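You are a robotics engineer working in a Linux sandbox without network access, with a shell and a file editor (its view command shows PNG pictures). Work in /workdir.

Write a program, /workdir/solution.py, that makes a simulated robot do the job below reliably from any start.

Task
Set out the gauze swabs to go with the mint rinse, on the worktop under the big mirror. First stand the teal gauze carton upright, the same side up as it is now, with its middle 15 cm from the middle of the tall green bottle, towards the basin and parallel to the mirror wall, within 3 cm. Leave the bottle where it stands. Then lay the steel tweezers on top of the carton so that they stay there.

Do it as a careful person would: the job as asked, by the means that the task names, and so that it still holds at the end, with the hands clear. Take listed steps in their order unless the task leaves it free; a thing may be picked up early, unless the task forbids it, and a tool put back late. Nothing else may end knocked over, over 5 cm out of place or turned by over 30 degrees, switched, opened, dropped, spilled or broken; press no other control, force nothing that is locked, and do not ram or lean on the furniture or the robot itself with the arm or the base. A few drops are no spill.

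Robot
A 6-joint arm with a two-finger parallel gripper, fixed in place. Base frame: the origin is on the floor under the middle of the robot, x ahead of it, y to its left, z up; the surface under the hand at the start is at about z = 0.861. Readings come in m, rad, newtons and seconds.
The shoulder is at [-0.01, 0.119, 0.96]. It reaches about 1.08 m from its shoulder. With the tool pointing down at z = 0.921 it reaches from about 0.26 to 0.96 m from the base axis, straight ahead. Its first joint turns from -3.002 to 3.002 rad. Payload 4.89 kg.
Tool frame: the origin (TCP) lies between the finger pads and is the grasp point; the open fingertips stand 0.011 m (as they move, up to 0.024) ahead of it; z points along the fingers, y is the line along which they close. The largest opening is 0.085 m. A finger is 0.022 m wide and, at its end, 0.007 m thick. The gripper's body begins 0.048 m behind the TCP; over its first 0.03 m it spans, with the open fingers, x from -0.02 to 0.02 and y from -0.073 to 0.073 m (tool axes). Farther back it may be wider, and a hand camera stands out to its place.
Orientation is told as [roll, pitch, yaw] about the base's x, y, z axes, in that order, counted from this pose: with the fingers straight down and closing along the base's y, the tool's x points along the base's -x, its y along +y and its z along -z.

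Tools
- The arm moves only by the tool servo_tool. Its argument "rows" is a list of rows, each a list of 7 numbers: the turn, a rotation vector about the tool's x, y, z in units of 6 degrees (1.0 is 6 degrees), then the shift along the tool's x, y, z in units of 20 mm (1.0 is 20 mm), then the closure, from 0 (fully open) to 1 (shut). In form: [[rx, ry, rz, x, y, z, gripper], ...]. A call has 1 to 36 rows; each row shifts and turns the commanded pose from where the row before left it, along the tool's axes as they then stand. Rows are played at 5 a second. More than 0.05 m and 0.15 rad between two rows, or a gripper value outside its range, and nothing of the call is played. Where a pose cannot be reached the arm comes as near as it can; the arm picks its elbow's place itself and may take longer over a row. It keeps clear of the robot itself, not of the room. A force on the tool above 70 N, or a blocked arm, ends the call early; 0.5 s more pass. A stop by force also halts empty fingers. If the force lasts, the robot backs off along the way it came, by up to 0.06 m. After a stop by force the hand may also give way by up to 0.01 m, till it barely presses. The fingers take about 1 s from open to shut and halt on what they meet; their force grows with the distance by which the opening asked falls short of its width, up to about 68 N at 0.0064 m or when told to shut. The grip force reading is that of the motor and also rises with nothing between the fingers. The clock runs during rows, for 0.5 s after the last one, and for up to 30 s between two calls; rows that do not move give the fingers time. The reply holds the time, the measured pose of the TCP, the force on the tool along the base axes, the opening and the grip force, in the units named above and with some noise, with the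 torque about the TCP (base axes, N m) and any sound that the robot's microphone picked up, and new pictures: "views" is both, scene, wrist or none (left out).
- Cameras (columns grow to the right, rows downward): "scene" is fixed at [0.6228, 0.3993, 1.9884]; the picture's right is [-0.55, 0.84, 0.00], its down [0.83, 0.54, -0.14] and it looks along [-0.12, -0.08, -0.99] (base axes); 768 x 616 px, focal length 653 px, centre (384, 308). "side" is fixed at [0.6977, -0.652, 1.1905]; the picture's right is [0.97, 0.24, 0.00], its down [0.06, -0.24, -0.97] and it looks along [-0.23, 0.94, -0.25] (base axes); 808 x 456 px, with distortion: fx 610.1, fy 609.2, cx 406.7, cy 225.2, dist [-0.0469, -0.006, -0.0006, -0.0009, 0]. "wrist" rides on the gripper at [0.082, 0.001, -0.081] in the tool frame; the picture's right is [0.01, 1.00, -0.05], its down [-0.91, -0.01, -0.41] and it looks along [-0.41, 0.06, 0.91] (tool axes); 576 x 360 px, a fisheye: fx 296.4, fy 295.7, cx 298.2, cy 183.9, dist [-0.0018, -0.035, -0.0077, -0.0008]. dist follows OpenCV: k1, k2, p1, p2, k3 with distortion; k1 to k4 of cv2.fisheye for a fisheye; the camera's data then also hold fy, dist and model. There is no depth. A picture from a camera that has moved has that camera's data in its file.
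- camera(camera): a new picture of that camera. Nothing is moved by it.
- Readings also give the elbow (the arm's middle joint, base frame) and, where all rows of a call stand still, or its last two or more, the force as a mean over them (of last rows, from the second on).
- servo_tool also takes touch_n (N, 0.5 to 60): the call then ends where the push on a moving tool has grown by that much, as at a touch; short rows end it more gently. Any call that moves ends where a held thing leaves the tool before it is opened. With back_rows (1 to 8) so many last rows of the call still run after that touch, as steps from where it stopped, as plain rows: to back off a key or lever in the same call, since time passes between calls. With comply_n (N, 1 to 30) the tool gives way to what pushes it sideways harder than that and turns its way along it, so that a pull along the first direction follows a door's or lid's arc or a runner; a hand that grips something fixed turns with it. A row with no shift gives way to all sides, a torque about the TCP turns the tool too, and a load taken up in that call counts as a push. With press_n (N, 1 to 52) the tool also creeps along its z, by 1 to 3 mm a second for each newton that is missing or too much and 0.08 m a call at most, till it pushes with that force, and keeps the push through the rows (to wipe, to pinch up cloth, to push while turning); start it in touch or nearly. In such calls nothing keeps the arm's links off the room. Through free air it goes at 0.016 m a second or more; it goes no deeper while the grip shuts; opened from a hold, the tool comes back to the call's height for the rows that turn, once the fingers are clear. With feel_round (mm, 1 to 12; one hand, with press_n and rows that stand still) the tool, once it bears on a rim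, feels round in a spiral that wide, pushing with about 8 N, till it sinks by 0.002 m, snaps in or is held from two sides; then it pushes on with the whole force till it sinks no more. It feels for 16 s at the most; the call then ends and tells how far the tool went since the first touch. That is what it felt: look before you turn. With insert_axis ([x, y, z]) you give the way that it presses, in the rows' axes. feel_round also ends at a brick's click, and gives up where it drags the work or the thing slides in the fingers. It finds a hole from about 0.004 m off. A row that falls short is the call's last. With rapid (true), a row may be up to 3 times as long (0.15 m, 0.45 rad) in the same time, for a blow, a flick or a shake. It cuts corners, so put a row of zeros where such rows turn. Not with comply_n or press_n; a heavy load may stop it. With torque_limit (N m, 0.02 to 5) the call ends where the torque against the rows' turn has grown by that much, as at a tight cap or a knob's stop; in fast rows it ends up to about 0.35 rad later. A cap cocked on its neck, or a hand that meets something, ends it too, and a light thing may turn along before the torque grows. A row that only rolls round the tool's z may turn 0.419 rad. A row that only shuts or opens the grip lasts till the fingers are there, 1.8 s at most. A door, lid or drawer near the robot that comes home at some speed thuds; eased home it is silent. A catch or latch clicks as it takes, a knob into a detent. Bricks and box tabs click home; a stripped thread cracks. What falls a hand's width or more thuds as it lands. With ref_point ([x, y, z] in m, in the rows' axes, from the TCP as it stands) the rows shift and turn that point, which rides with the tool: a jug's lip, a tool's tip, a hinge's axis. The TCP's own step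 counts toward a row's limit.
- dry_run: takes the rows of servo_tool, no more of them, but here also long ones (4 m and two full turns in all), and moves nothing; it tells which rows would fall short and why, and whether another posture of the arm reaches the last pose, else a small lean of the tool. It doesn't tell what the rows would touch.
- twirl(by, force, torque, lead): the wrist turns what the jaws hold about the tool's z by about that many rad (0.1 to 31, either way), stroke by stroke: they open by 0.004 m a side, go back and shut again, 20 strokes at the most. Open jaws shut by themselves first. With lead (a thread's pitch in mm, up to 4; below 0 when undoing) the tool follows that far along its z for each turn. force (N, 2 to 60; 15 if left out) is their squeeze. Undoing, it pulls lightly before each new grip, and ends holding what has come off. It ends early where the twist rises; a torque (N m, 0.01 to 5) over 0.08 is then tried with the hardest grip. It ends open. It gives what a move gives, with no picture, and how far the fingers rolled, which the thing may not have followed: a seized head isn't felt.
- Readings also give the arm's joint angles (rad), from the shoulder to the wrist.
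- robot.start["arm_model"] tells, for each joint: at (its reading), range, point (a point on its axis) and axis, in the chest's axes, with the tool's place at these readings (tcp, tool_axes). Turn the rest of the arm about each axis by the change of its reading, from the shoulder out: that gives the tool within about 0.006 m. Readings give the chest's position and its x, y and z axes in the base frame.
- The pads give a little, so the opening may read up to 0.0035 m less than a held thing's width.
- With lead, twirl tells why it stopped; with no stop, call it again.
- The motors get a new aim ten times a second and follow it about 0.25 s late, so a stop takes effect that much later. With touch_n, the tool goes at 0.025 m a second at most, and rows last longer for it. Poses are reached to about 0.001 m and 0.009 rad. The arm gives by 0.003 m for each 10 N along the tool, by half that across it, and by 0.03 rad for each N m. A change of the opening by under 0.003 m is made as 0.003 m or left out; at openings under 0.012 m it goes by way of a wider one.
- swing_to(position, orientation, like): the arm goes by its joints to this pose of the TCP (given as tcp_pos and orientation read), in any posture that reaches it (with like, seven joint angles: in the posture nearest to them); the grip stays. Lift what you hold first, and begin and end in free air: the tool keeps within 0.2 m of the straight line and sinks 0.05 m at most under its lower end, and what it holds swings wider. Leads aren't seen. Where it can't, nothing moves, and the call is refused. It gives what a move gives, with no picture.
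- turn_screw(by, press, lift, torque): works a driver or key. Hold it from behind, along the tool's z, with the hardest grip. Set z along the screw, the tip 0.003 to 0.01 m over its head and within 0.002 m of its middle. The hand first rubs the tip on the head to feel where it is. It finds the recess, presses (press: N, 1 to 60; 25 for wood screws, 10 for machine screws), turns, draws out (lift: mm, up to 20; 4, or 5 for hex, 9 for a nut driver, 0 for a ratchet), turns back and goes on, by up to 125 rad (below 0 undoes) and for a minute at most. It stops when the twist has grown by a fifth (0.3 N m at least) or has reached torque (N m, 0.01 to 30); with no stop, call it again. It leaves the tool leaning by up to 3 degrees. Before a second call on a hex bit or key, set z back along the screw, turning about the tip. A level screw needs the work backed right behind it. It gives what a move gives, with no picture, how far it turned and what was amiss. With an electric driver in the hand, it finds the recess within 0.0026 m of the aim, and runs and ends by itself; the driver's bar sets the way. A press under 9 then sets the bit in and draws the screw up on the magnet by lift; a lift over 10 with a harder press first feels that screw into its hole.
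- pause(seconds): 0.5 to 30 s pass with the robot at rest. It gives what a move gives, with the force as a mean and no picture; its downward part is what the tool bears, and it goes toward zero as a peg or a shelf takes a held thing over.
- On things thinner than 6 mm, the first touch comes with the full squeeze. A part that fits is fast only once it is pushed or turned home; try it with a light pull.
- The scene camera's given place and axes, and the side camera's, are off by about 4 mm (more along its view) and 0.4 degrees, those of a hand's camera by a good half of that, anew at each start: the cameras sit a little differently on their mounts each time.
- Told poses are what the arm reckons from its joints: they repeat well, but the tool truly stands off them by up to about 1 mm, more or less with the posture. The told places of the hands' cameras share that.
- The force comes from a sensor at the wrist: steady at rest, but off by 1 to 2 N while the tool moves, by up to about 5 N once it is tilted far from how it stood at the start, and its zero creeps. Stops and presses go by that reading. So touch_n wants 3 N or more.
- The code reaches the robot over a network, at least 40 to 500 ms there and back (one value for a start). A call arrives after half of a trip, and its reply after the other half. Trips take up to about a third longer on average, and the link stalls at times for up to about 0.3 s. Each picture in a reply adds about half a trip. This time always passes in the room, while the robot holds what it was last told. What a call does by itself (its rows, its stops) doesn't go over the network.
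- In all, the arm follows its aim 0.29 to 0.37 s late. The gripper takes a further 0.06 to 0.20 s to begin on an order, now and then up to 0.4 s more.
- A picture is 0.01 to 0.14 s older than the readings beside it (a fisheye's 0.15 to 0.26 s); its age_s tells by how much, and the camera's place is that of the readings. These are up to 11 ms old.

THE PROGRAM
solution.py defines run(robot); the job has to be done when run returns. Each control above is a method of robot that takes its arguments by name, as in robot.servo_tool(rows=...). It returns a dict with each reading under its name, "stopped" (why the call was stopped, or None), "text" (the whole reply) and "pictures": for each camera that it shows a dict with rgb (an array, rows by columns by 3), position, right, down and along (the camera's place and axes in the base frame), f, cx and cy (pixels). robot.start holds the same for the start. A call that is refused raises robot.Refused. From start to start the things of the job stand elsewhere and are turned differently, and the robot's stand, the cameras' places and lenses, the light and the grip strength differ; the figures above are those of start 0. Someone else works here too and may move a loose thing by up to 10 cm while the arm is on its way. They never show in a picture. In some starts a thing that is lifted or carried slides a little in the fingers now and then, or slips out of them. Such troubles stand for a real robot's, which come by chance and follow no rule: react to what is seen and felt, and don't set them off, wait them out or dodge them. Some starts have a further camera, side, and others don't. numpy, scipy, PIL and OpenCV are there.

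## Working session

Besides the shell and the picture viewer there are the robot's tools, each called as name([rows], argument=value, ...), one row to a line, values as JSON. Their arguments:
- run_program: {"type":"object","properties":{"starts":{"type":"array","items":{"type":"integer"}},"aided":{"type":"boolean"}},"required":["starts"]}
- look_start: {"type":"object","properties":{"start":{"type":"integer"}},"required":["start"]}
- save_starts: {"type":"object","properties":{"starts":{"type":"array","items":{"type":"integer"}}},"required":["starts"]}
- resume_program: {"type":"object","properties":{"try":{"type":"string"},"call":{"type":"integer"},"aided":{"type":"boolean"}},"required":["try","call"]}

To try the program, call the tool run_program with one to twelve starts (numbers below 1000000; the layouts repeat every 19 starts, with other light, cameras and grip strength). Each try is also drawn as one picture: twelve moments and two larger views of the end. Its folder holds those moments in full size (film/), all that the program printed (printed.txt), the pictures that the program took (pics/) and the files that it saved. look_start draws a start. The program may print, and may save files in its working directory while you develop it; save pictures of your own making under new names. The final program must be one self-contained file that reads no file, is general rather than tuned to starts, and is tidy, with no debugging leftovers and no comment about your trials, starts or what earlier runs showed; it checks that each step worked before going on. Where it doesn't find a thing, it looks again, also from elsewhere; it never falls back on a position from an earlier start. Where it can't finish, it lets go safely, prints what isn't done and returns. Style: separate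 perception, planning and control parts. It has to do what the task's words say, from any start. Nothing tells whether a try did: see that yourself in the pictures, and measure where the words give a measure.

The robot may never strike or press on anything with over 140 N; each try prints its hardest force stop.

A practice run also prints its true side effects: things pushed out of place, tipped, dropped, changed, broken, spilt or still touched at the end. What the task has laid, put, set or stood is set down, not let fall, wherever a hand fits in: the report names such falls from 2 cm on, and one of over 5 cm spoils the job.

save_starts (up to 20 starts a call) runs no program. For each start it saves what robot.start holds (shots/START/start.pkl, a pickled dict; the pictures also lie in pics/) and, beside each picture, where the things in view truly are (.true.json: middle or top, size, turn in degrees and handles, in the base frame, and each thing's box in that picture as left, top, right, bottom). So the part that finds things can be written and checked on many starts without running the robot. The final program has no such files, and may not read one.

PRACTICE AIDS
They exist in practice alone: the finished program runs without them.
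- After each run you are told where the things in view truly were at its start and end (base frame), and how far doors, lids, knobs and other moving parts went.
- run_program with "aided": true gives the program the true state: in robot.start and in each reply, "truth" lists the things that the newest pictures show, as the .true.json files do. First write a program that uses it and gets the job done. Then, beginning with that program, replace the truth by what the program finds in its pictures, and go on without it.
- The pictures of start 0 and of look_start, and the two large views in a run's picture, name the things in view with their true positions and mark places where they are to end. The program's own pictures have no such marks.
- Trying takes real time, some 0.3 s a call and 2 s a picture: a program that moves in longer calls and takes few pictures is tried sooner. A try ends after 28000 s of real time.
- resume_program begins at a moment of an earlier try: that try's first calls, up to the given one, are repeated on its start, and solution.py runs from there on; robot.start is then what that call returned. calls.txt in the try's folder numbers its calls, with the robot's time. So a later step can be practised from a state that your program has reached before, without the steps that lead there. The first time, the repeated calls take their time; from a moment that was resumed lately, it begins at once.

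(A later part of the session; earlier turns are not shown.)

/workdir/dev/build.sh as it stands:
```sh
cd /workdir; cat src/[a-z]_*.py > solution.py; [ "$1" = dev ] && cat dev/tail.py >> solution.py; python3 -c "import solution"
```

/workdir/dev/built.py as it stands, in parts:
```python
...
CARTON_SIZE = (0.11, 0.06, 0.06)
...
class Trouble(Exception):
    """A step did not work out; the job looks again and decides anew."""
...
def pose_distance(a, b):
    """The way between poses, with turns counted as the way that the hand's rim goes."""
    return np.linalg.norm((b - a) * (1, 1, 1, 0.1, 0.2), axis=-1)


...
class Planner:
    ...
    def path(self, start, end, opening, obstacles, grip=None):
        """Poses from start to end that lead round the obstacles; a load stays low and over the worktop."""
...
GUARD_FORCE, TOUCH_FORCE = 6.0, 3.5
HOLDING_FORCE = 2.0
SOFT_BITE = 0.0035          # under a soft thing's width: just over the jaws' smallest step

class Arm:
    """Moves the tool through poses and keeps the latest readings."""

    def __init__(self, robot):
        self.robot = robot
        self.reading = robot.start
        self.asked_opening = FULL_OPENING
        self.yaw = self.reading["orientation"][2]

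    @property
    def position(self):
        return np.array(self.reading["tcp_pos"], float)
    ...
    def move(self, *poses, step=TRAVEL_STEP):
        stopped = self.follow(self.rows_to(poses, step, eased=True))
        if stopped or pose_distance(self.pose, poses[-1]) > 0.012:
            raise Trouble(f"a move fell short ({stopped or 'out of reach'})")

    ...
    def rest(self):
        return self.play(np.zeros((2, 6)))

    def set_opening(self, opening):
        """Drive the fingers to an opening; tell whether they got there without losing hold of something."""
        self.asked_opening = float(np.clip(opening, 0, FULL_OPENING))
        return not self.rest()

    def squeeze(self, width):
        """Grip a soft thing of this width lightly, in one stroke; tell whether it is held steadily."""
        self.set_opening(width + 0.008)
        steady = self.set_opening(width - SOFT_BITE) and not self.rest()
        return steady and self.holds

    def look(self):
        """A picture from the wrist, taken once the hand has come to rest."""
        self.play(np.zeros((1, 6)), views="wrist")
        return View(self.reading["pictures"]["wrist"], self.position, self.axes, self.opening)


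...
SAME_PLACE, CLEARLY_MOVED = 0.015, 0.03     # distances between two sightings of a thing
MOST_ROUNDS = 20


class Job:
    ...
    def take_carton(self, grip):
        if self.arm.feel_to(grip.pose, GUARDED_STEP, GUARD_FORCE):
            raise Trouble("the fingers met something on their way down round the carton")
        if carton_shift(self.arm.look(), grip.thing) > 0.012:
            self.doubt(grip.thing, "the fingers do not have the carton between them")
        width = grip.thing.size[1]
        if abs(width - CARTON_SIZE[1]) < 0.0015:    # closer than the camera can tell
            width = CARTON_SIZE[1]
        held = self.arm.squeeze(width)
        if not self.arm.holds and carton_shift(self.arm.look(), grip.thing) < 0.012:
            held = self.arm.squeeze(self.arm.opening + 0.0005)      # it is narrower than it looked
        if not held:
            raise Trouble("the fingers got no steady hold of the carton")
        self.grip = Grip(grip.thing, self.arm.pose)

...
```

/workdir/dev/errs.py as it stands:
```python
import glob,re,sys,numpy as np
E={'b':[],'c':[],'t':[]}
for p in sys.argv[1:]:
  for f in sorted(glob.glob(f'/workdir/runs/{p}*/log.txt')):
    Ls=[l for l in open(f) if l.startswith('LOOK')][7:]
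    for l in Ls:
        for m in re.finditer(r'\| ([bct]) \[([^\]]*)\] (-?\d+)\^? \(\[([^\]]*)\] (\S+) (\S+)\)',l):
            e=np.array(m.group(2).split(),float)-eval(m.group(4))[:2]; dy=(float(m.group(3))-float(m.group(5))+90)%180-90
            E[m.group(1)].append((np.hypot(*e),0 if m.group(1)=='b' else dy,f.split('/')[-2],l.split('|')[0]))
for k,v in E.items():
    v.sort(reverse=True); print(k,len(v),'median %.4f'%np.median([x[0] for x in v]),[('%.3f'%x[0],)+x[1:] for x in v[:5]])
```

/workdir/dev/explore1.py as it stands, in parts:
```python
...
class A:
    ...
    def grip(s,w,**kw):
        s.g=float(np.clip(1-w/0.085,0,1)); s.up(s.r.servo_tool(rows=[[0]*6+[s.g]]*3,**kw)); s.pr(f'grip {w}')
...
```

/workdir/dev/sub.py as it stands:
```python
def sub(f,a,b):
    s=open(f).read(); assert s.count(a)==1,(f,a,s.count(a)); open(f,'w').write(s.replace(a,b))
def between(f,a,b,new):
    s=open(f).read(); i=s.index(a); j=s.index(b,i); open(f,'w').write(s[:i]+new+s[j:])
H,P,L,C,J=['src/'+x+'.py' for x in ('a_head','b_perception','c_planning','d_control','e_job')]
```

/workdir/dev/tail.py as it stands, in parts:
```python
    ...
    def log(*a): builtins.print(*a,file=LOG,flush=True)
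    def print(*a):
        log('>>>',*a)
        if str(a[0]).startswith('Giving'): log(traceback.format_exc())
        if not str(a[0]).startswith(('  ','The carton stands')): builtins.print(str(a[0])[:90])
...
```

run_program(starts=[226,323,306,308,311,313,315,319,320,322], aided=true)

```text
start 226: the program ran to its end; ended at 237 s after 130 calls; force stops 0; side effects: none; picture: runs/019_start226/film.png
truly, at the start (base frame, m): gauze box middle [0.699, 0.584, 0.886], turned -3.0 degrees; mirror worktop top [0.583, 0.2, 0.856], turned -3.0 degrees; tweezers middle [0.403, -0.175, 0.86], turned 56.0 degrees; mint rinse bottle middle [0.481, 0.332, 0.951], turned -3.0 degrees
truly, at the end (base frame, m): gauze box middle [0.48, 0.18, 0.886], turned -2.0 degrees; mirror worktop top [0.583, 0.2, 0.856], turned -3.0 degrees; tweezers middle [0.481, 0.179, 0.92], turned -2.0 degrees; mint rinse bottle middle [0.481, 0.332, 0.951], turned -3.0 degrees; mirror cabinet top drawer middle [0.464, 0.178, 0.71], slid to 0.0689 (shut 0.0, open 0.36); paper point box middle [0.488, 0.138, 0.681], turned -93.0 degrees; gutta point box middle [0.493, 0.241, 0.681], turned -94.0 degrees; paper point box middle [0.548, 0.145, 0.681], turned -90.0 degrees
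truly, parts that move: glass cabinet left door slides from 0 (shut) to 720 (open) mm: 0 at the start, 0 to 0 on the way, 0 at the end; glass cabinet right door slides from 0 (shut) to 720 (open) mm: 0 at the start, 0 to 0 on the way, 0 at the end; setting timer button slides from 0 (shut) to 3 (open) mm: -0 at the start, -0 to -0 on the way, -0 at the end; hygiene trolley top drawer slides from 0 (shut) to 310 (open) mm: 0 at the start, 0 to 0 on the way, 0 at the end; hygiene trolley fourth drawer slides from 0 (shut) to 310 (open) mm: 0 at the start, 0 to 0 on the way, 0 at the end; corner cabinet top drawer slides from 0 (shut) to 360 (open) mm: 55.6 at the start, 55.6 to 55.6 on the way, 55.6 at the end; mirror cabinet top drawer slides from 0 (shut) to 360 (open) mm: 68.9 at the start, 68.9 to 68.9 on the way, 68.9 at the end; hygiene trolley third drawer slides from 0 (shut) to 310 (open) mm: 0 at the start, 0 to 0 on the way, 0 at the end
Looking again, because a move fell short (stopped in row 8: the held thing left the tool; 
Looking again, because a move fell short (stopped in row 13: the held thing left the tool;
Done: the carton stands beside the bottle and the tweezers lie on it.

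start 323: the program ran to its end; ended at 157 s after 81 calls; force stops 0; side effects: none; picture: runs/019_start323/film.png
truly, at the start (base frame, m): gauze box middle [0.419, 0.561, 0.891], turned 7.0 degrees; mirror worktop top [0.582, 0.29, 0.861], turned 7.0 degrees; tweezers middle [0.605, 0.04, 0.865], turned 146.0 degrees; x-ray sensor middle [0.597, -0.272, 0.865], turned 7.0 degrees; sensor lead middle [0.594, -0.276, 0.864]; glass cabinet right door middle [0.93, -0.2, 1.026], slid to 0.0 (shut 0.0, open 0.72); bur stand middle [0.998, -0.09, 1.174], turned -83.0 degrees; eugenol dropper bottle middle [0.989, -0.01, 1.19], turned -83.0 degrees
truly, at the end (base frame, m): gauze box middle [0.703, 0.35, 0.891], turned 7.0 degrees; mirror worktop top [0.582, 0.29, 0.861], turned 7.0 degrees; tweezers middle [0.698, 0.349, 0.925], turned -173.0 degrees; mint rinse bottle middle [0.682, 0.5, 0.956], turned 7.0 degrees; glove box middle [0.931, 0.486, 1.187], turned -83.0 degrees; putty base tub middle [0.966, 0.36, 0.952], turned -83.0 degrees; polishing paste tub middle [0.951, 0.489, 0.937], turned -83.0 degrees; glass cabinet left door middle [0.815, 0.658, 1.026], slid to 0.0 (shut 0.0, open 0.72); bond dropper bottle middle [0.912, 0.645, 1.19], turned -83.0 degrees; alcohol bottle middle [0.934, 0.628, 0.984], turned -83.0 degrees; putty catalyst tub middle [0.993, 0.121, 0.952], turned -83.0 degrees; saline bottle middle [0.902, 0.735, 1.227], turned -83.0 degrees; gum gel bottle middle [0.925, 0.707, 0.972], turned -83.0 degrees
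truly, parts that move: glass cabinet right door slides from 0 (shut) to 720 (open) mm: 0 at the start, 0 to 0 on the way, 0 at the end; glass cabinet left door slides from 0 (shut) to 720 (open) mm: 0 at the start, 0 to 0 on the way, 0 at the end
Done: the carton stands beside the bottle and the tweezers lie on it.

start 306: the program ran to its end; ended at 177 s after 86 calls; force stops 0; side effects: none; picture: runs/019_start306/film.png
truly, at the start (base frame, m): gauze box middle [0.488, 0.439, 0.883], turned 7.0 degrees; mirror worktop top [0.618, 0.31, 0.853], turned 7.0 degrees; tweezers middle [0.55, 0.175, 0.857], turned 32.0 degrees
truly, at the end (base frame, m): gauze box middle [0.633, 0.324, 0.883], turned 7.0 degrees; mirror worktop top [0.618, 0.31, 0.853], turned 7.0 degrees; tweezers middle [0.633, 0.325, 0.917], turned 6.0 degrees; mint rinse bottle middle [0.615, 0.474, 0.948], turned 7.0 degrees; glove box middle [0.966, 0.507, 1.179], turned -83.0 degrees; putty base tub middle [1.001, 0.381, 0.944], turned -83.0 degrees; glass cabinet left door middle [0.849, 0.679, 1.018], slid to 0.0 (shut 0.0, open 0.72); polishing paste tub middle [0.985, 0.51, 0.929], turned -83.0 degrees
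truly, parts that move: glass cabinet right door slides from 0 (shut) to 720 (open) mm: 0 at the start, 0 to 0 on the way, 0 at the end; hygiene trolley fourth drawer slides from 0 (shut) to 310 (open) mm: 0 at the start, 0 to 0 on the way, 0 at the end; hygiene trolley third drawer slides from 0 (shut) to 310 (open) mm: 0 at the start, 0 to 0 on the way, 0 at the end; glass cabinet left door slides from 0 (shut) to 720 (open) mm: 0 at the start, 0 to 0 on the way, 0 at the end; mirror cabinet second drawer slides from 0 (shut) to 360 (open) mm: 0 at the start, 0 to 0 on the way, 0 at the end
Looking again, because things are no longer where they were.
Done: the carton stands beside the bottle and the tweezers lie on it.

start 308: the program ran to its end; ended at 202 s after 106 calls; force stops 0; side effects: none; picture: runs/019_start308/film.png
truly, at the start (base frame, m): gauze box middle [0.804, 0.372, 0.895], turned 4.0 degrees; mirror worktop top [0.639, 0.208, 0.865], turned 4.0 degrees; tweezers middle [0.628, -0.143, 0.869], turned -67.0 degrees; sensor lead middle [0.642, -0.402, 0.869]; x-ray sensor middle [0.651, -0.411, 0.869], turned -59.0 degrees
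truly, at the end (base frame, m): gauze box middle [0.746, 0.121, 0.895], turned 5.0 degrees; mirror worktop top [0.639, 0.208, 0.865], turned 4.0 degrees; tweezers middle [0.748, 0.121, 0.929], turned 5.0 degrees; mint rinse bottle middle [0.73, 0.27, 0.96], turned 4.0 degrees; putty base tub middle [0.988, 0.22, 0.956], turned -121.0 degrees; putty catalyst tub middle [1.042, 0.059, 0.956], turned -106.0 degrees; eugenol dropper bottle middle [1.032, -0.11, 1.194], turned -86.0 degrees; glove box middle [0.996, 0.389, 1.191], turned -86.0 degrees; polishing paste tub middle [1.016, 0.391, 0.941], turned -86.0 degrees; mirror cabinet top drawer middle [0.593, 0.178, 0.719], slid to 0.0 (shut 0.0, open 0.36); bur stand middle [1.038, -0.189, 1.178], turned -86.0 degrees; mask box middle [1.055, -0.158, 0.958], turned -86.0 degrees
truly, parts that move: corner cabinet top drawer slides from 0 (shut) to 360 (open) mm: 0 at the start, 0 to 0 on the way, 0 at the end; glass cabinet left door slides from 0 (shut) to 720 (open) mm: 0 at the start, 0 to 0 on the way, 0 at the end; mirror cabinet top drawer slides from 0 (shut) to 360 (open) mm: 0 at the start, 0 to 0 on the way, 0 at the end; mirror cabinet second drawer slides from 0 (shut) to 360 (open) mm: 0 at the start, 0 to 0 on the way, 0 at the end; hygiene trolley top drawer slides from 0 (shut) to 310 (open) mm: 0 at the start, 0 to 0 on the way, 0 at the end; glass cabinet right door slides from 0 (shut) to 720 (open) mm: 0 at the start, 0 to 0 on the way, 0 at the end; hygiene trolley fourth drawer slides from 0 (shut) to 310 (open) mm: 0 at the start, 0 to 0 on the way, 0 at the end; hygiene trolley third drawer slides from 0 (shut) to 310 (open) mm: 0 at the start, 0 to 0 on the way, 0 at the end
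Looking again, because the carton slid in the fingers.
Done: the carton stands beside the bottle and the tweezers lie on it.

start 311: the program ran to its end; ended at 148 s after 77 calls; force stops 0; side effects: none; picture: runs/019_start311/film.png
truly, at the start (base frame, m): gauze box middle [0.59, 0.45, 0.887], turned -2.0 degrees; mirror worktop top [0.586, 0.206, 0.857], turned -2.0 degrees; tweezers middle [0.467, -0.115, 0.861], turned -168.0 degrees; eugenol dropper bottle middle [0.944, -0.151, 1.186], turned -92.0 degrees; putty catalyst tub middle [0.968, -0.021, 0.948], turned -92.0 degrees; bur stand middle [0.941, -0.231, 1.17], turned -92.0 degrees
truly, at the end (base frame, m): gauze box middle [0.717, 0.294, 0.887], turned -2.0 degrees; mirror worktop top [0.586, 0.206, 0.857], turned -2.0 degrees; tweezers middle [0.713, 0.29, 0.921], turned 178.0 degrees; mint rinse bottle middle [0.721, 0.441, 0.952], turned -2.0 degrees; glove box middle [0.96, 0.349, 1.183], turned -92.0 degrees; glass cabinet left door middle [0.87, 0.536, 1.022], slid to 0.0 (shut 0.0, open 0.72); putty base tub middle [0.976, 0.219, 0.948], turned -92.0 degrees; polishing paste tub middle [0.98, 0.348, 0.933], turned -92.0 degrees; bond dropper bottle middle [0.965, 0.509, 1.186], turned -92.0 degrees; alcohol bottle middle [0.984, 0.488, 0.98], turned -92.0 degrees; saline bottle middle [0.968, 0.599, 1.223], turned -92.0 degrees; gum gel bottle middle [0.987, 0.568, 0.968], turned -92.0 degrees; putty catalyst tub middle [0.968, -0.021, 0.948], turned -92.0 degrees
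truly, parts that move: glass cabinet left door slides from 0 (shut) to 720 (open) mm: 0 at the start, 0 to 0 on the way, 0 at the end; mirror cabinet top drawer slides from 0 (shut) to 360 (open) mm: 27.6 at the start, 27.6 to 27.6 on the way, 27.6 at the end; corner cabinet top drawer slides from 0 (shut) to 360 (open) mm: 0 at the start, 0 to 0 on the way, 0 at the end; mirror cabinet second drawer slides from 0 (shut) to 360 (open) mm: 0 at the start, 0 to 0 on the way, 0 at the end; corner cabinet second drawer slides from 0 (shut) to 360 (open) mm: 38.6 at the start, 38.6 to 38.6 on the way, 38.6 at the end; hygiene trolley top drawer slides from 0 (shut) to 310 (open) mm: 0 at the start, 0 to 0 on the way, 0 at the end; glass cabinet right door slides from 0 (shut) to 720 (open) mm: 0 at the start, 0 to 0 on the way, 0 at the end; hygiene trolley fourth drawer slides from 0 (shut) to 310 (open) mm: 0 at the start, 0 to 0 on the way, 0 at the end
Done: the carton stands beside the bottle and the tweezers lie on it.

start 313: the program ran to its end; ended at 314 s after 174 calls; force stops 0; side effects: none; picture: runs/019_start313/film.png
truly, at the start (base frame, m): gauze box middle [0.705, 0.525, 0.891], turned 0.0 degrees; mirror worktop top [0.595, 0.195, 0.861], turned 0.0 degrees; tweezers middle [0.459, -0.07, 0.865], turned -51.0 degrees; mint rinse bottle middle [0.719, 0.102, 0.956], turned 0.0 degrees; mirror cabinet top drawer middle [0.547, 0.168, 0.715], slid to 0.0 (shut 0.0, open 0.36); eugenol dropper bottle middle [0.964, -0.15, 1.19], turned -90.0 degrees; putty catalyst tub middle [0.984, -0.02, 0.951], turned -90.0 degrees
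truly, at the end (base frame, m): gauze box middle [0.718, -0.044, 0.891], turned -1.0 degrees; mirror worktop top [0.595, 0.195, 0.861], turned 0.0 degrees; tweezers middle [0.719, -0.043, 0.925], turned 0.0 degrees; mint rinse bottle middle [0.719, 0.102, 0.956], turned 0.0 degrees; eugenol dropper bottle middle [0.964, -0.15, 1.19], turned -90.0 degrees; putty catalyst tub middle [0.984, -0.02, 0.951], turned -90.0 degrees; bur stand middle [0.964, -0.23, 1.173], turned -90.0 degrees; glass cabinet right door middle [0.884, -0.331, 1.026], slid to 0.0 (shut 0.0, open 0.72); mask box middle [0.984, -0.2, 0.954], turned -90.0 degrees; bond dropper bottle middle [0.964, -0.31, 1.19], turned -90.0 degrees; putty base tub middle [0.984, 0.22, 0.951], turned -90.0 degrees
truly, parts that move: mirror cabinet top drawer slides from 0 (shut) to 360 (open) mm: 0 at the start, 0 to 0 on the way, 0 at the end; glass cabinet left door slides from 0 (shut) to 720 (open) mm: 0 at the start, 0 to 0 on the way, 0 at the end; corner cabinet top drawer slides from 0 (shut) to 360 (open) mm: 0 at the start, 0 to 0 on the way, 0 at the end; corner cabinet second drawer slides from 0 (shut) to 360 (open) mm: 0 at the start, 0 to 0 on the way, 0 at the end; mirror cabinet second drawer slides from 0 (shut) to 360 (open) mm: 0 at the start, 0 to 0 on the way, 0 at the end; hygiene trolley top drawer slides from 0 (shut) to 310 (open) mm: 0 at the start, 0 to 0 on the way, 0 at the end; hygiene trolley fourth drawer slides from 0 (shut) to 310 (open) mm: 0 at the start, 0 to 0 on the way, 0 at the end; glass cabinet right door slides from 0 (shut) to 720 (open) mm: 0 at the start, 0 to 0 on the way, 0 at the end
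Looking again, because the carton slid in the fingers.
Looking again, because the carton slid in the fingers.
Looking again, because a move fell short (stopped in row 4: the held thing left the tool; 
Looking again, because a move fell short (stopped in row 4: the held thing left the tool; 
Looking again, because a move fell short (stopped in row 7: the held thing left the tool; 
Done: the carton stands beside the bottle and the tweezers lie on it.

start 315: the program ran to its end; ended at 167 s after 79 calls; force stops 0; side effects: none; picture: runs/019_start315/film.png
truly, at the start (base frame, m): gauze box middle [0.578, 0.512, 0.896], turned 6.0 degrees; mirror worktop top [0.573, 0.275, 0.866], turned 6.0 degrees; tweezers middle [0.467, -0.032, 0.87], turned 16.0 degrees; eugenol dropper bottle middle [0.976, -0.03, 1.195], turned -84.0 degrees; mint rinse bottle middle [0.609, 0.312, 0.961], turned 6.0 degrees; glass cabinet right door middle [0.915, -0.219, 1.031], slid to 0.0 (shut 0.0, open 0.72); bur stand middle [0.984, -0.11, 1.179], turned -84.0 degrees; x-ray sensor middle [0.562, -0.273, 0.87], turned 43.0 degrees; sensor lead middle [0.565, -0.278, 0.869]; putty catalyst tub middle [0.983, 0.101, 0.957], turned -84.0 degrees; mask box middle [1.001, -0.078, 0.959], turned -84.0 degrees; bond dropper bottle middle [0.993, -0.189, 1.195], turned -84.0 degrees; primer dropper bottle middle [0.999, -0.249, 1.195], turned -84.0 degrees
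truly, at the end (base frame, m): gauze box middle [0.623, 0.164, 0.896], turned 6.0 degrees; mirror worktop top [0.573, 0.275, 0.866], turned 6.0 degrees; tweezers middle [0.623, 0.166, 0.93], turned 6.0 degrees; mint rinse bottle middle [0.609, 0.312, 0.961], turned 6.0 degrees; putty catalyst tub middle [0.983, 0.101, 0.957], turned -84.0 degrees; putty base tub middle [0.958, 0.34, 0.957], turned -84.0 degrees; eugenol dropper bottle middle [0.976, -0.03, 1.195], turned -84.0 degrees; mirror cabinet top drawer middle [0.528, 0.243, 0.721], slid to 0.0 (shut 0.0, open 0.36); glove box middle [0.924, 0.467, 1.192], turned -84.0 degrees
truly, parts that move: glass cabinet right door slides from 0 (shut) to 720 (open) mm: 0 at the start, 0 to 0 on the way, 0 at the end; glass cabinet left door slides from 0 (shut) to 720 (open) mm: 0 at the start, 0 to 0 on the way, 0 at the end; corner cabinet top drawer slides from 0 (shut) to 360 (open) mm: 49.1 at the start, 49.1 to 49.1 on the way, 49.1 at the end; mirror cabinet top drawer slides from 0 (shut) to 360 (open) mm: 0 at the start, 0 to 0 on the way, 0 at the end; mirror cabinet second drawer slides from 0 (shut) to 360 (open) mm: 71.2 at the start, 71.2 to 71.2 on the way, 71.2 at the end; hygiene trolley top drawer slides from 0 (shut) to 310 (open) mm: 0 at the start, 0 to 0 on the way, 0 at the end; hygiene trolley fourth drawer slides from 0 (shut) to 310 (open) mm: 0 at the start, 0 to 0 on the way, 0 at the end; hygiene trolley third drawer slides from 0 (shut) to 310 (open) mm: 0 at the start, 0 to 0 on the way, 0 at the end
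Done: the carton stands beside the bottle and the tweezers lie on it.

start 319: the program ran to its end; ended at 163 s after 81 calls; force stops 0; side effects: none; picture: runs/019_start319/film.png
truly, at the start (base frame, m): gauze box middle [0.628, 0.485, 0.896], turned 3.0 degrees; mirror worktop top [0.632, 0.19, 0.866], turned 3.0 degrees; tweezers middle [0.506, 0.099, 0.87], turned -11.0 degrees
truly, at the end (base frame, m): gauze box middle [0.768, 0.203, 0.896], turned 2.0 degrees; mirror worktop top [0.632, 0.19, 0.866], turned 3.0 degrees; tweezers middle [0.769, 0.204, 0.93], turned 3.0 degrees; mint rinse bottle middle [0.755, 0.352, 0.961], turned 3.0 degrees; glove box middle [0.993, 0.363, 1.192], turned -87.0 degrees; putty base tub middle [1.019, 0.234, 0.957], turned -87.0 degrees; glass cabinet left door middle [0.891, 0.482, 1.031], slid to 0.0605 (shut 0.0, open 0.72); polishing paste tub middle [1.013, 0.364, 0.942], turned -87.0 degrees; putty catalyst tub middle [1.031, -0.005, 0.957], turned -87.0 degrees; bond dropper bottle middle [0.985, 0.523, 1.195], turned -87.0 degrees; alcohol bottle middle [1.006, 0.504, 0.989], turned -87.0 degrees; mirror cabinet top drawer middle [0.585, 0.161, 0.72], slid to 0.0 (shut 0.0, open 0.36)
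truly, parts that move: glass cabinet left door slides from 0 (shut) to 720 (open) mm: 60.5 at the start, 60.5 to 60.5 on the way, 60.5 at the end; hygiene trolley top drawer slides from 0 (shut) to 310 (open) mm: 0 at the start, 0 to 0 on the way, 0 at the end; glass cabinet right door slides from 0 (shut) to 720 (open) mm: 0 at the start, 0 to 0 on the way, 0 at the end; hygiene trolley fourth drawer slides from 0 (shut) to 310 (open) mm: 0 at the start, 0 to 0 on the way, 0 at the end; mirror cabinet top drawer slides from 0 (shut) to 360 (open) mm: 0 at the start, 0 to 0 on the way, 0 at the end; hygiene trolley third drawer slides from 0 (shut) to 310 (open) mm: 0 at the start, 0 to 0 on the way, 0 at the end; corner cabinet top drawer slides from 0 (shut) to 360 (open) mm: 55.8 at the start, 55.8 to 55.8 on the way, 55.8 at the end; mirror cabinet second drawer slides from 0 (shut) to 360 (open) mm: 0 at the start, 0 to 0 on the way, 0 at the end
Done: the carton stands beside the bottle and the tweezers lie on it.

start 320: the program ran to its end; ended at 253 s after 137 calls; force stops 0; side effects: none; picture: runs/019_start320/film.png
truly, at the start (base frame, m): gauze box middle [0.456, 0.566, 0.89], turned -3.0 degrees; mirror worktop top [0.608, 0.191, 0.86], turned -3.0 degrees; tweezers middle [0.431, -0.112, 0.864], turned 105.0 degrees; mint rinse bottle middle [0.432, 0.189, 0.955], turned -3.0 degrees
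truly, at the end (base frame, m): gauze box middle [0.426, 0.041, 0.89], turned -3.0 degrees; mirror worktop top [0.608, 0.191, 0.86], turned -3.0 degrees; tweezers middle [0.424, 0.042, 0.924], turned 177.0 degrees; mint rinse bottle middle [0.432, 0.189, 0.955], turned -3.0 degrees; mirror cabinet top drawer middle [0.558, 0.166, 0.714], slid to 0.0 (shut 0.0, open 0.36)
truly, parts that move: glass cabinet right door slides from 0 (shut) to 720 (open) mm: 0 at the start, 0 to 0 on the way, 0 at the end; hygiene trolley top drawer slides from 0 (shut) to 310 (open) mm: 0 at the start, 0 to 0 on the way, 0 at the end; mirror cabinet top drawer slides from 0 (shut) to 360 (open) mm: 0 at the start, 0 to 0 on the way, 0 at the end; hygiene trolley fourth drawer slides from 0 (shut) to 310 (open) mm: 0 at the start, 0 to 0 on the way, 0 at the end; corner cabinet top drawer slides from 0 (shut) to 360 (open) mm: 35.6 at the start, 35.6 to 35.6 on the way, 35.6 at the end; corner cabinet second drawer slides from 0 (shut) to 360 (open) mm: 0 at the start, 0 to 0 on the way, 0 at the end; glass cabinet left door slides from 0 (shut) to 720 (open) mm: 0 at the start, 0 to 0 on the way, 0 at the end; mirror cabinet second drawer slides from 0 (shut) to 360 (open) mm: 0 at the start, 0 to 0 on the way, 0 at the end
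Looking again, because the carton slid in the fingers.
Looking again, because the carton slid in the fingers.
Done: the carton stands beside the bottle and the tweezers lie on it.

start 322: the program ran to its end; ended at 266 s after 148 calls; force stops 0; side effects: none; picture: runs/019_start322/film.png
truly, at the start (base frame, m): gauze box middle [0.578, 0.615, 0.89], turned 4.0 degrees; mirror worktop top [0.564, 0.234, 0.86], turned 4.0 degrees; tweezers middle [0.482, -0.142, 0.864], turned -19.0 degrees; mint rinse bottle middle [0.663, 0.317, 0.955], turned 4.0 degrees
truly, at the end (base frame, m): gauze box middle [0.673, 0.167, 0.89], turned 3.0 degrees; mirror worktop top [0.564, 0.234, 0.86], turned 4.0 degrees; tweezers middle [0.674, 0.166, 0.924], turned 3.0 degrees; mint rinse bottle middle [0.663, 0.317, 0.955], turned 4.0 degrees; putty base tub middle [0.951, 0.283, 0.951], turned -86.0 degrees; putty catalyst tub middle [0.966, 0.043, 0.951], turned -86.0 degrees; glove box middle [0.923, 0.412, 1.186], turned -86.0 degrees; glass cabinet right door middle [0.877, -0.15, 1.025], slid to 0.1237 (shut 0.0, open 0.72); eugenol dropper bottle middle [0.954, -0.088, 1.189], turned -86.0 degrees; polishing paste tub middle [0.943, 0.413, 0.936], turned -86.0 degrees; bur stand middle [0.959, -0.167, 1.173], turned -86.0 degrees; mirror cabinet top drawer middle [0.465, 0.201, 0.715], slid to 0.0528 (shut 0.0, open 0.36)
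truly, parts that move: glass cabinet left door slides from 0 (shut) to 720 (open) mm: 0 at the start, 0 to 0 on the way, 0 at the end; glass cabinet right door slides from 0 (shut) to 720 (open) mm: 123.7 at the start, 123.7 to 123.7 on the way, 123.7 at the end; mirror cabinet top drawer slides from 0 (shut) to 360 (open) mm: 52.8 at the start, 52.8 to 52.8 on the way, 52.8 at the end; hygiene trolley top drawer slides from 0 (shut) to 310 (open) mm: 0 at the start, 0 to 0 on the way, 0 at the end; hygiene trolley fourth drawer slides from 0 (shut) to 310 (open) mm: 0 at the start, 0 to 0 on the way, 0 at the end; corner cabinet top drawer slides from 0 (shut) to 360 (open) mm: 0 at the start, 0 to 0 on the way, 0 at the end; hygiene trolley third drawer slides from 0 (shut) to 310 (open) mm: 0 at the start, 0 to 0 on the way, 0 at the end
Looking again, because the carton slid in the fingers.
Looking again, because the carton slid in the fingers.
Looking again, because the carton slid in the fingers.
Done: the carton stands beside the bottle and the tweezers lie on it.
```

```bash
cd /workdir && grep -h "held thing left" runs/01[6-9]*/log.txt | grep -v ">>>" | cut -c1-110; python3 - <<'E'
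import glob,re
for f in sorted(glob.glob('/workdir/runs/01[6-9]*/log.txt')):
    Ls=open(f).read().split('\n'); z0=float(Ls[-2].split(',')[-1].strip(' ]'))
    for i,l in enumerate(Ls):
        if 'because the carton slid' in l:
            m=re.search(r'c - \(\[([^\]]*)\] (\S+) (\S+)\)',Ls[i-2]); g=re.search(r' g(\S+)',Ls[i-3])
            print(f.split('/')[-2],'lift %.3f'%(eval(m.group(1))[2]-0.03-z0),'tilt',m.group(3),'grip',g.group(1),Ls[i-1][7:16])
E
grep -h ">>>    top" runs/019*/log.txt | awk '{printf "%.2f ",$3}'; python3 dev/errs.py 018 019
```

```text
  t226.7 n13  [ 0.632 -0.177  0.899 -0.693 -0.002] F[-0.2, -0.4, 0.9] a0.0020 w0.0029 g0.1 ST 12: the held thi
  t138.6 n8  [ 0.431 -0.09   0.904  0.618 -0.003] F[-0.3, 0.0, -0.8] a0.0020 w0.0024 g0.2 ST 8: the held thing
  t182.2 n13  [0.474 0.053 0.904 0.066 0.005] F[0.1, -0.7, -0.8] a0.0020 w0.0029 g0.0 ST 13: the held thing le
  t162.4 n4  [ 0.461 -0.066  0.908 -0.881 -0.009] F[0.2, 0.4, -0.6] a0.0020 w0.0012 g0.0 ST 4: the held thing 
  t203.5 n4  [ 0.467 -0.06   0.908 -0.836  0.002] F[-0.4, -0.2, -0.5] a0.0020 w0.0027 g0.1 ST 4: the held thin
  t248.4 n7  [ 0.544 -0.09   0.908 -0.579  0.003] F[-0.4, 0.0, 0.1] a0.0020 w0.0015 g0.0 ST 7: the held thing 
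016_start11 lift 0.001 tilt 1 grip 9.2 slid 0.40
016_start17 lift 0.000 tilt 0 grip 17.6 slid 0.38
017_start44 lift 0.000 tilt 0 grip 12.4 slid 0.47
017_start44 lift 0.000 tilt 0 grip 14.0 slid 0.51
017_start50 lift 0.015 tilt 1 grip 15.2 slid 0.16
018_start50 lift 0.000 tilt 0 grip 15.9 slid 0.34
019_start308 lift 0.000 tilt 0 grip 12.5 slid 0.37
019_start313 lift 0.001 tilt 1 grip 12.6 slid 0.37
019_start313 lift 0.000 tilt 0 grip 13.6 slid 0.52
019_start320 lift 0.000 tilt 0 grip 16.8 slid 0.68
019_start320 lift 0.000 tilt 0 grip 17.8 slid 0.57
019_start322 lift 0.000 tilt 0 grip 21.9 slid 0.33
019_start322 lift 0.010 tilt 1 grip 21.5 slid 0.20
019_start322 lift 0.000 tilt 0 grip 20.7 slid 0.30
0.32 0.26 0.32 0.27 0.14 0.14 0.14 0.34 0.24 0.30 0.33 0.29 0.22 b 145 median 0.0028 [('0.007', 0, '019_start308', 'LOOK 5 '), ('0.007', 0, '019_start315', 'LOOK 15 '), ('0.007', 0, '018_start252', 'LOOK 3 '), ('0.006', 0, '019_start313', 'LOOK 33 '), ('0.006', 0, '019_start313', 'LOOK 28 ')]
c 158 median 0.0022 [('0.007', 0.0, '018_start231', 'LOOK 7 '), ('0.007', 0.0, '018_start231', 'LOOK 26 '), ('0.006', 1.0, '018_start231', 'LOOK 6 '), ('0.006', 0.0, '018_start231', 'LOOK 4 '), ('0.006', 1.0, '018_start231', 'LOOK 14 ')]
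t 101 median 0.0050 [('0.017', 3.0, '018_start242', 'LOOK 22 '), ('0.016', 1.0, '018_start215', 'LOOK 33 '), ('0.013', 2.0, '019_start323', 'LOOK 23 '), ('0.009', -1.0, '018_start252', 'LOOK 22 '), ('0.009', 0.0, '018_start231', 'LOOK 17 ')]
```

View /workdir/runs/019_start313/film.png

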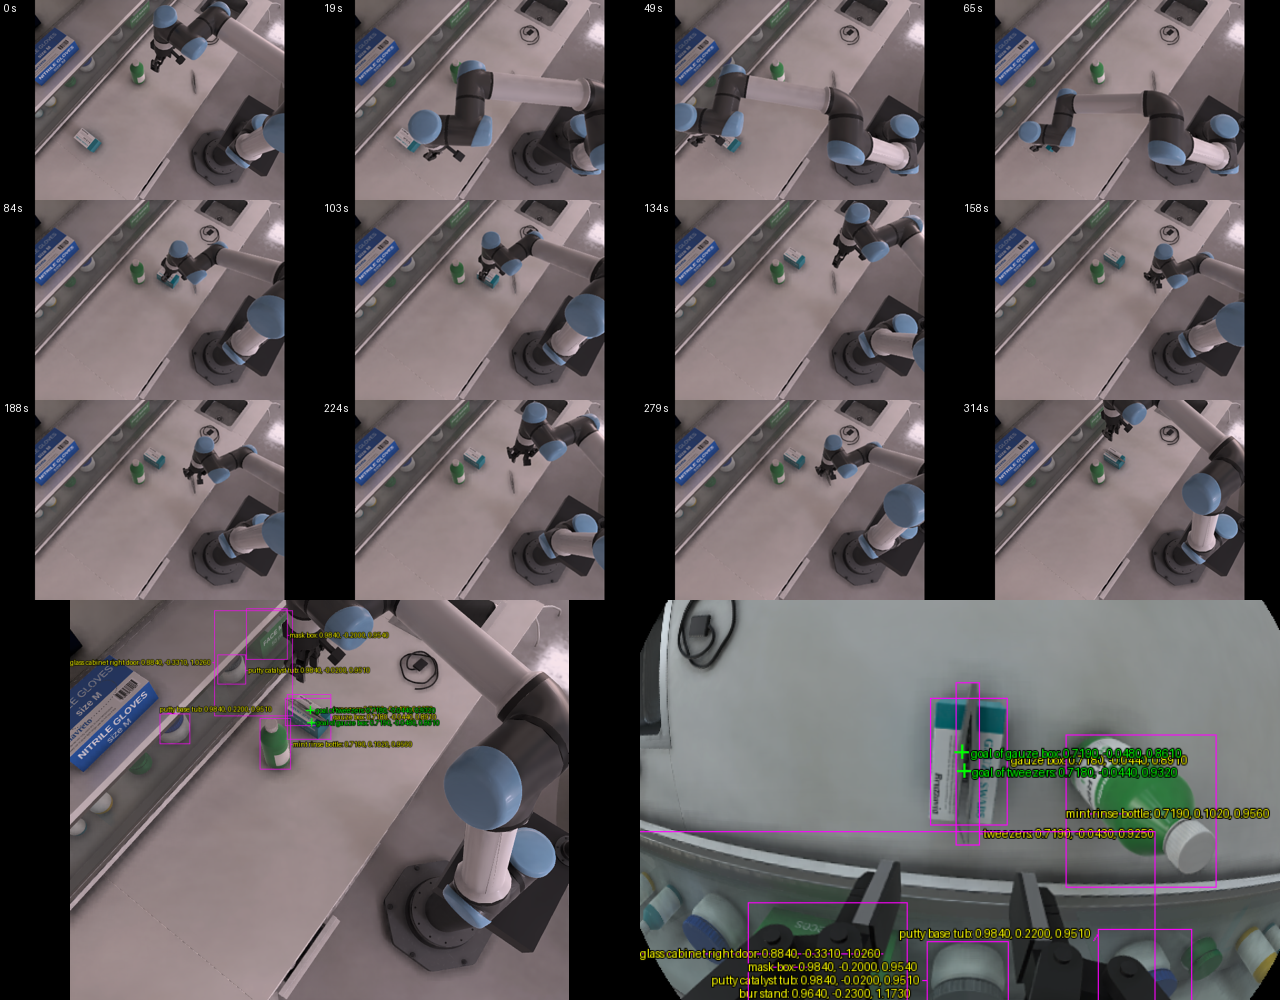

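```bash
cd /workdir && grep "a0.05\|a0.0020" runs/019_start322/log.txt | sed 's/.*\] a/a/' | cut -c1-24 | tr '\n' ';'; echo; for r in runs/01[6-9]*; do echo -n "${r#runs/}: "; python3 - $r <<'E'
import sys,re,numpy as np
A=np.array([[float(x) for x in m] for m in re.findall(r' a(\S+) w(\S+) g(\S+)',open(sys.argv[1]+'/log.txt').read())])
c=A[(abs(A[:,0]-0.0565)<1e-4)&(A[:,2]>2)]; t=A[(A[:,0]<0.003)&(A[:,2]>2)]
print(*('%.4f %.1f'%(np.median(x[:,1]),np.median(x[:,2])) for x in (c,t) if len(x)),end=' | ')
E
done
```

```text
a0.0565 w0.0589 g17.2  ;a0.0565 w0.0589 g16.9  ;a0.0565 w0.0589 g17.8  ;a0.0565 w0.0589 g17.2  ;a0.0565 w0.0589 g17.1  ;a0.0565 w0.0589 g17.0  ;a0.0565 w0.0589 g17.3  ;a0.0565 w0.0589 g21.7  ;a0.0565 w0.0589 g21.9  ;a0.0565 w0.0589 g22.7  ;a0.0565 w0.0589 g22.1 ST;a0.0565 w0.0589 g22.8 ST;a0.0565 w0.0589 g21.6  ;a0.0565 w0.0589 g22.1 ST;a0.0565 w0.0592 g20.3  ;a0.0565 w0.0592 g20.1  ;a0.0565 w0.0592 g19.9  ;a0.0565 w0.0589 g21.3  ;a0.0565 w0.0589 g21.5  ;a0.0565 w0.0589 g20.6  ;a0.0565 w0.0589 g21.2 ST;a0.0565 w0.0589 g21.4 ST;a0.0565 w0.0589 g21.1  ;a0.0565 w0.0589 g20.9 ST;a0.0565 w0.0589 g21.4  ;a0.0565 w0.0589 g21.9  ;a0.0565 w0.0589 g21.8  ;a0.0565 w0.0589 g21.4  ;a0.0565 w0.0589 g21.7  ;a0.0565 w0.0589 g21.1  ;a0.0565 w0.0589 g20.7  ;a0.0565 w0.0589 g21.4  ;a0.0565 w0.0589 g20.5 ST;a0.0565 w0.0589 g20.7 ST;a0.0565 w0.0589 g20.9  ;a0.0565 w0.0589 g20.6 ST;a0.0565 w0.0589 g22.1  ;a0.0565 w0.0589 g22.4  ;a0.0565 w0.0589 g22.2  ;a0.0565 w0.0589 g22.2  ;a0.0565 w0.0589 g22.0  ;a0.0565 w0.0589 g21.4  ;a0.0565 w0.0589 g21.5  ;a0.0565 w0.0589 g21.9  ;a0.0565 w0.0589 g22.4  ;a0.0565 w0.0589 g22.1 ST;a0.0565 w0.0589 g21.7  ;a0.0565 w0.0589 g21.7 ST;a0.0020 w0.0167 g87.2  ;a0.0020 w0.0167 g87.2  ;a0.0020 w0.0167 g87.6  ;a0.0020 w0.0167 g88.1  ;a0.0020 w0.0167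 g87.7  ;a0.0020 w0.0167 g87.7  ;a0.0020 w0.0167 g87.9  ;a0.0020 w0.0167 g87.6  ;a0.0020 w0.0167 g87.5  ;a0.0020 w0.0167 g87.8  ;a0.0020 w0.0167 g88.0  ;a0.0020 w0.0167 g87.9  ;a0.0020 w0.0167 g87.8 ST;a0.0020 w0.0167 g87.2  ;a0.0020 w0.0167 g88.3 ST;a0.0020 w0.0167 g87.3  ;a0.0020 w0.0167 g87.8 ST;
016_start0: 0.0593 14.9 0.0169 67.8 | 016_start10: 0.0592 16.4 0.0168 46.8 | 016_start11: 0.0592 9.2 0.0168 32.7 | 016_start15: 0.0592 8.9 0.0168 29.8 | 016_start17: 0.0588 17.2 0.0168 79.7 | 016_start18: 0.0591 14.4 0.0167 93.6 | 016_start8:  | 016_start9: 0.0592 13.3 0.0166 91.6 | 017_start44: 0.0589 9.7 0.0168 70.6 | 017_start48: 0.0576 5.3 0.0166 92.8 | 017_start50: 0.0593 15.1 | 017_start8: 0.0592 7.8 0.0168 21.8 | 018_start203: 0.0591 11.4 0.0168 49.9 | 018_start215: 0.0593 6.9 0.0169 46.8 | 018_start226:  | 018_start229: 0.0592 8.2 0.0168 25.9 | 018_start231: 0.0592 11.2 0.0168 40.7 | 018_start242: 0.0592 6.3 0.0170 23.7 | 018_start252: 0.0589 10.8 0.0167 54.7 | 018_start50: 0.0593 15.2 0.0167 69.8 | 019_start226: 0.0592 11.1 0.0167 43.9 | 019_start306: 0.0592 12.3 0.0167 46.8 | 019_start308: 0.0592 11.6 0.0167 31.8 | 019_start311: 0.0166 81.7 | 019_start313: 0.0591 11.6 0.0168 48.7 | 019_start315: 0.0592 9.8 0.0168 27.8 | 019_start319: 0.0592 9.1 0.0168 35.8 | 019_start320: 0.0588 17.4 0.0168 78.5 | 019_start322: 0.0589 21.4 0.0167 87.7 | 019_start323: 0.0588 20.9 0.0168 94.8 | 
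```

```bash
cd /workdir && for r in 017_start48 019_start311 019_start323 016_start18 016_start9; do echo $r; grep -A12 -m1 cshift runs/$r/log.txt | grep "^  t" | sed 's/.*\] a/a/' | cut -c1-44 | tr '\n' ';'; echo; done; tail -1 runs/019_start311/log.txt
```

```text
017_start48
a0.0680 w0.0685 g0.1  ;a0.0565 w0.0576 g6.3  ;a0.0565 w0.0576 g6.0  ;a0.0565 w0.0576 g5.6  ;a0.0565 w0.0576 g5.1  ;a0.0565 w0.0576 g5.1  ;a0.0565 w0.0576 g5.3  ;a0.0565 w0.0576 g5.3  ;
019_start311
a0.0703 w0.0704 g0.1  ;a0.0588 w0.0595 g2.5  ;a0.0588 w0.0595 g2.7  ;a0.0588 w0.0595 g2.7  ;a0.0588 w0.0595 g2.5  ;a0.0588 w0.0595 g2.3  ;a0.0588 w0.0595 g2.1  ;a0.0588 w0.0595 g2.5  ;
019_start323
a0.0680 w0.0683 g0.0  ;a0.0565 w0.0588 g17.9  ;a0.0565 w0.0588 g17.7  ;a0.0565 w0.0588 g17.7  ;a0.0565 w0.0588 g17.6  ;a0.0565 w0.0588 g17.5  ;a0.0565 w0.0588 g17.6  ;a0.0565 w0.0588 g17.8  ;
016_start18
a0.0680 w0.068 g0.1  ;a0.0565 w0.0591 g14.6  ;a0.0565 w0.0591 g14.9  ;a0.0565 w0.0591 g14.4  ;a0.0565 w0.0591 g14.2  ;a0.0565 w0.0591 g14.8  ;a0.0565 w0.0591 g14.6  ;a0.0565 w0.0591 g14.0  ;
016_start9
a0.0680 w0.0681 g0.1  ;a0.0565 w0.0592 g13.3  ;a0.0565 w0.0592 g13.4  ;a0.0565 w0.0592 g13.2  ;a0.0565 w0.0592 g13.3  ;a0.0565 w0.0592 g13.3  ;a0.0565 w0.0592 g13.8  ;a0.0565 w0.0592 g13.2  ;
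Room(height=np.float64(0.85735), yaw=-0.0349065850398866, wall=0.8490000000000002) [-0.035 -0.999] [0.586, 0.206, 0.857]
```

```bash
cd /workdir && cat > dev/e25.py <<'E'
import sys; sys.path.insert(0,'dev')
from sub import *
between(C,'HOLDING_FORCE = 2.0','\n\n\nclass Arm','GRIPPING_FORCE, HOLDING_FORCE = 2.0, 1.0')
between(C,'    def squeeze(','    def look(','''    def squeeze(self, openings):
        """Try ever narrower openings on a soft thing, each in one stroke; tell whether one holds it steadily."""
        for opening in openings:
            self.set_opening(opening + 0.0115)
            if not self.set_opening(opening) or self.rest():
                break
            if self.reading["gripper_force"] > GRIPPING_FORCE:
                return True
        return False

''')
between(J,'        width = grip.thing.size[1]','            raise Trouble("the fingers got no steady','''        if not self.arm.squeeze([CARTON_SIZE[1] - bite for bite in CARTON_BITES]):
''')
sub(J,'MOST_ROUNDS = 20\n','''CARTON_BITES = (-0.0006, 0.0032, 0.0058)    # under its rough width; a hard grip would crush it
MOST_ROUNDS = 20
''')
sub(C,'''        if stopped or pose_distance(self.pose, poses[-1]) > 0.012:
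            raise Trouble(f"a move fell short ({stopped or 'out of reach'})")''','''        if stopped or pose_distance(self.pose, poses[-1]) > 0.012:
            raise Trouble(f"a move fell short ({(stopped or 'out of reach').split(';')[0]})")''')
E
python3 dev/e25.py && bash dev/build.sh dev && python3 -c "print([(s,s%19) for s in (48,311,405,411,412,416)])"
```

```text
[(48, 10), (311, 7), (405, 6), (411, 12), (412, 13), (416, 17)]
```

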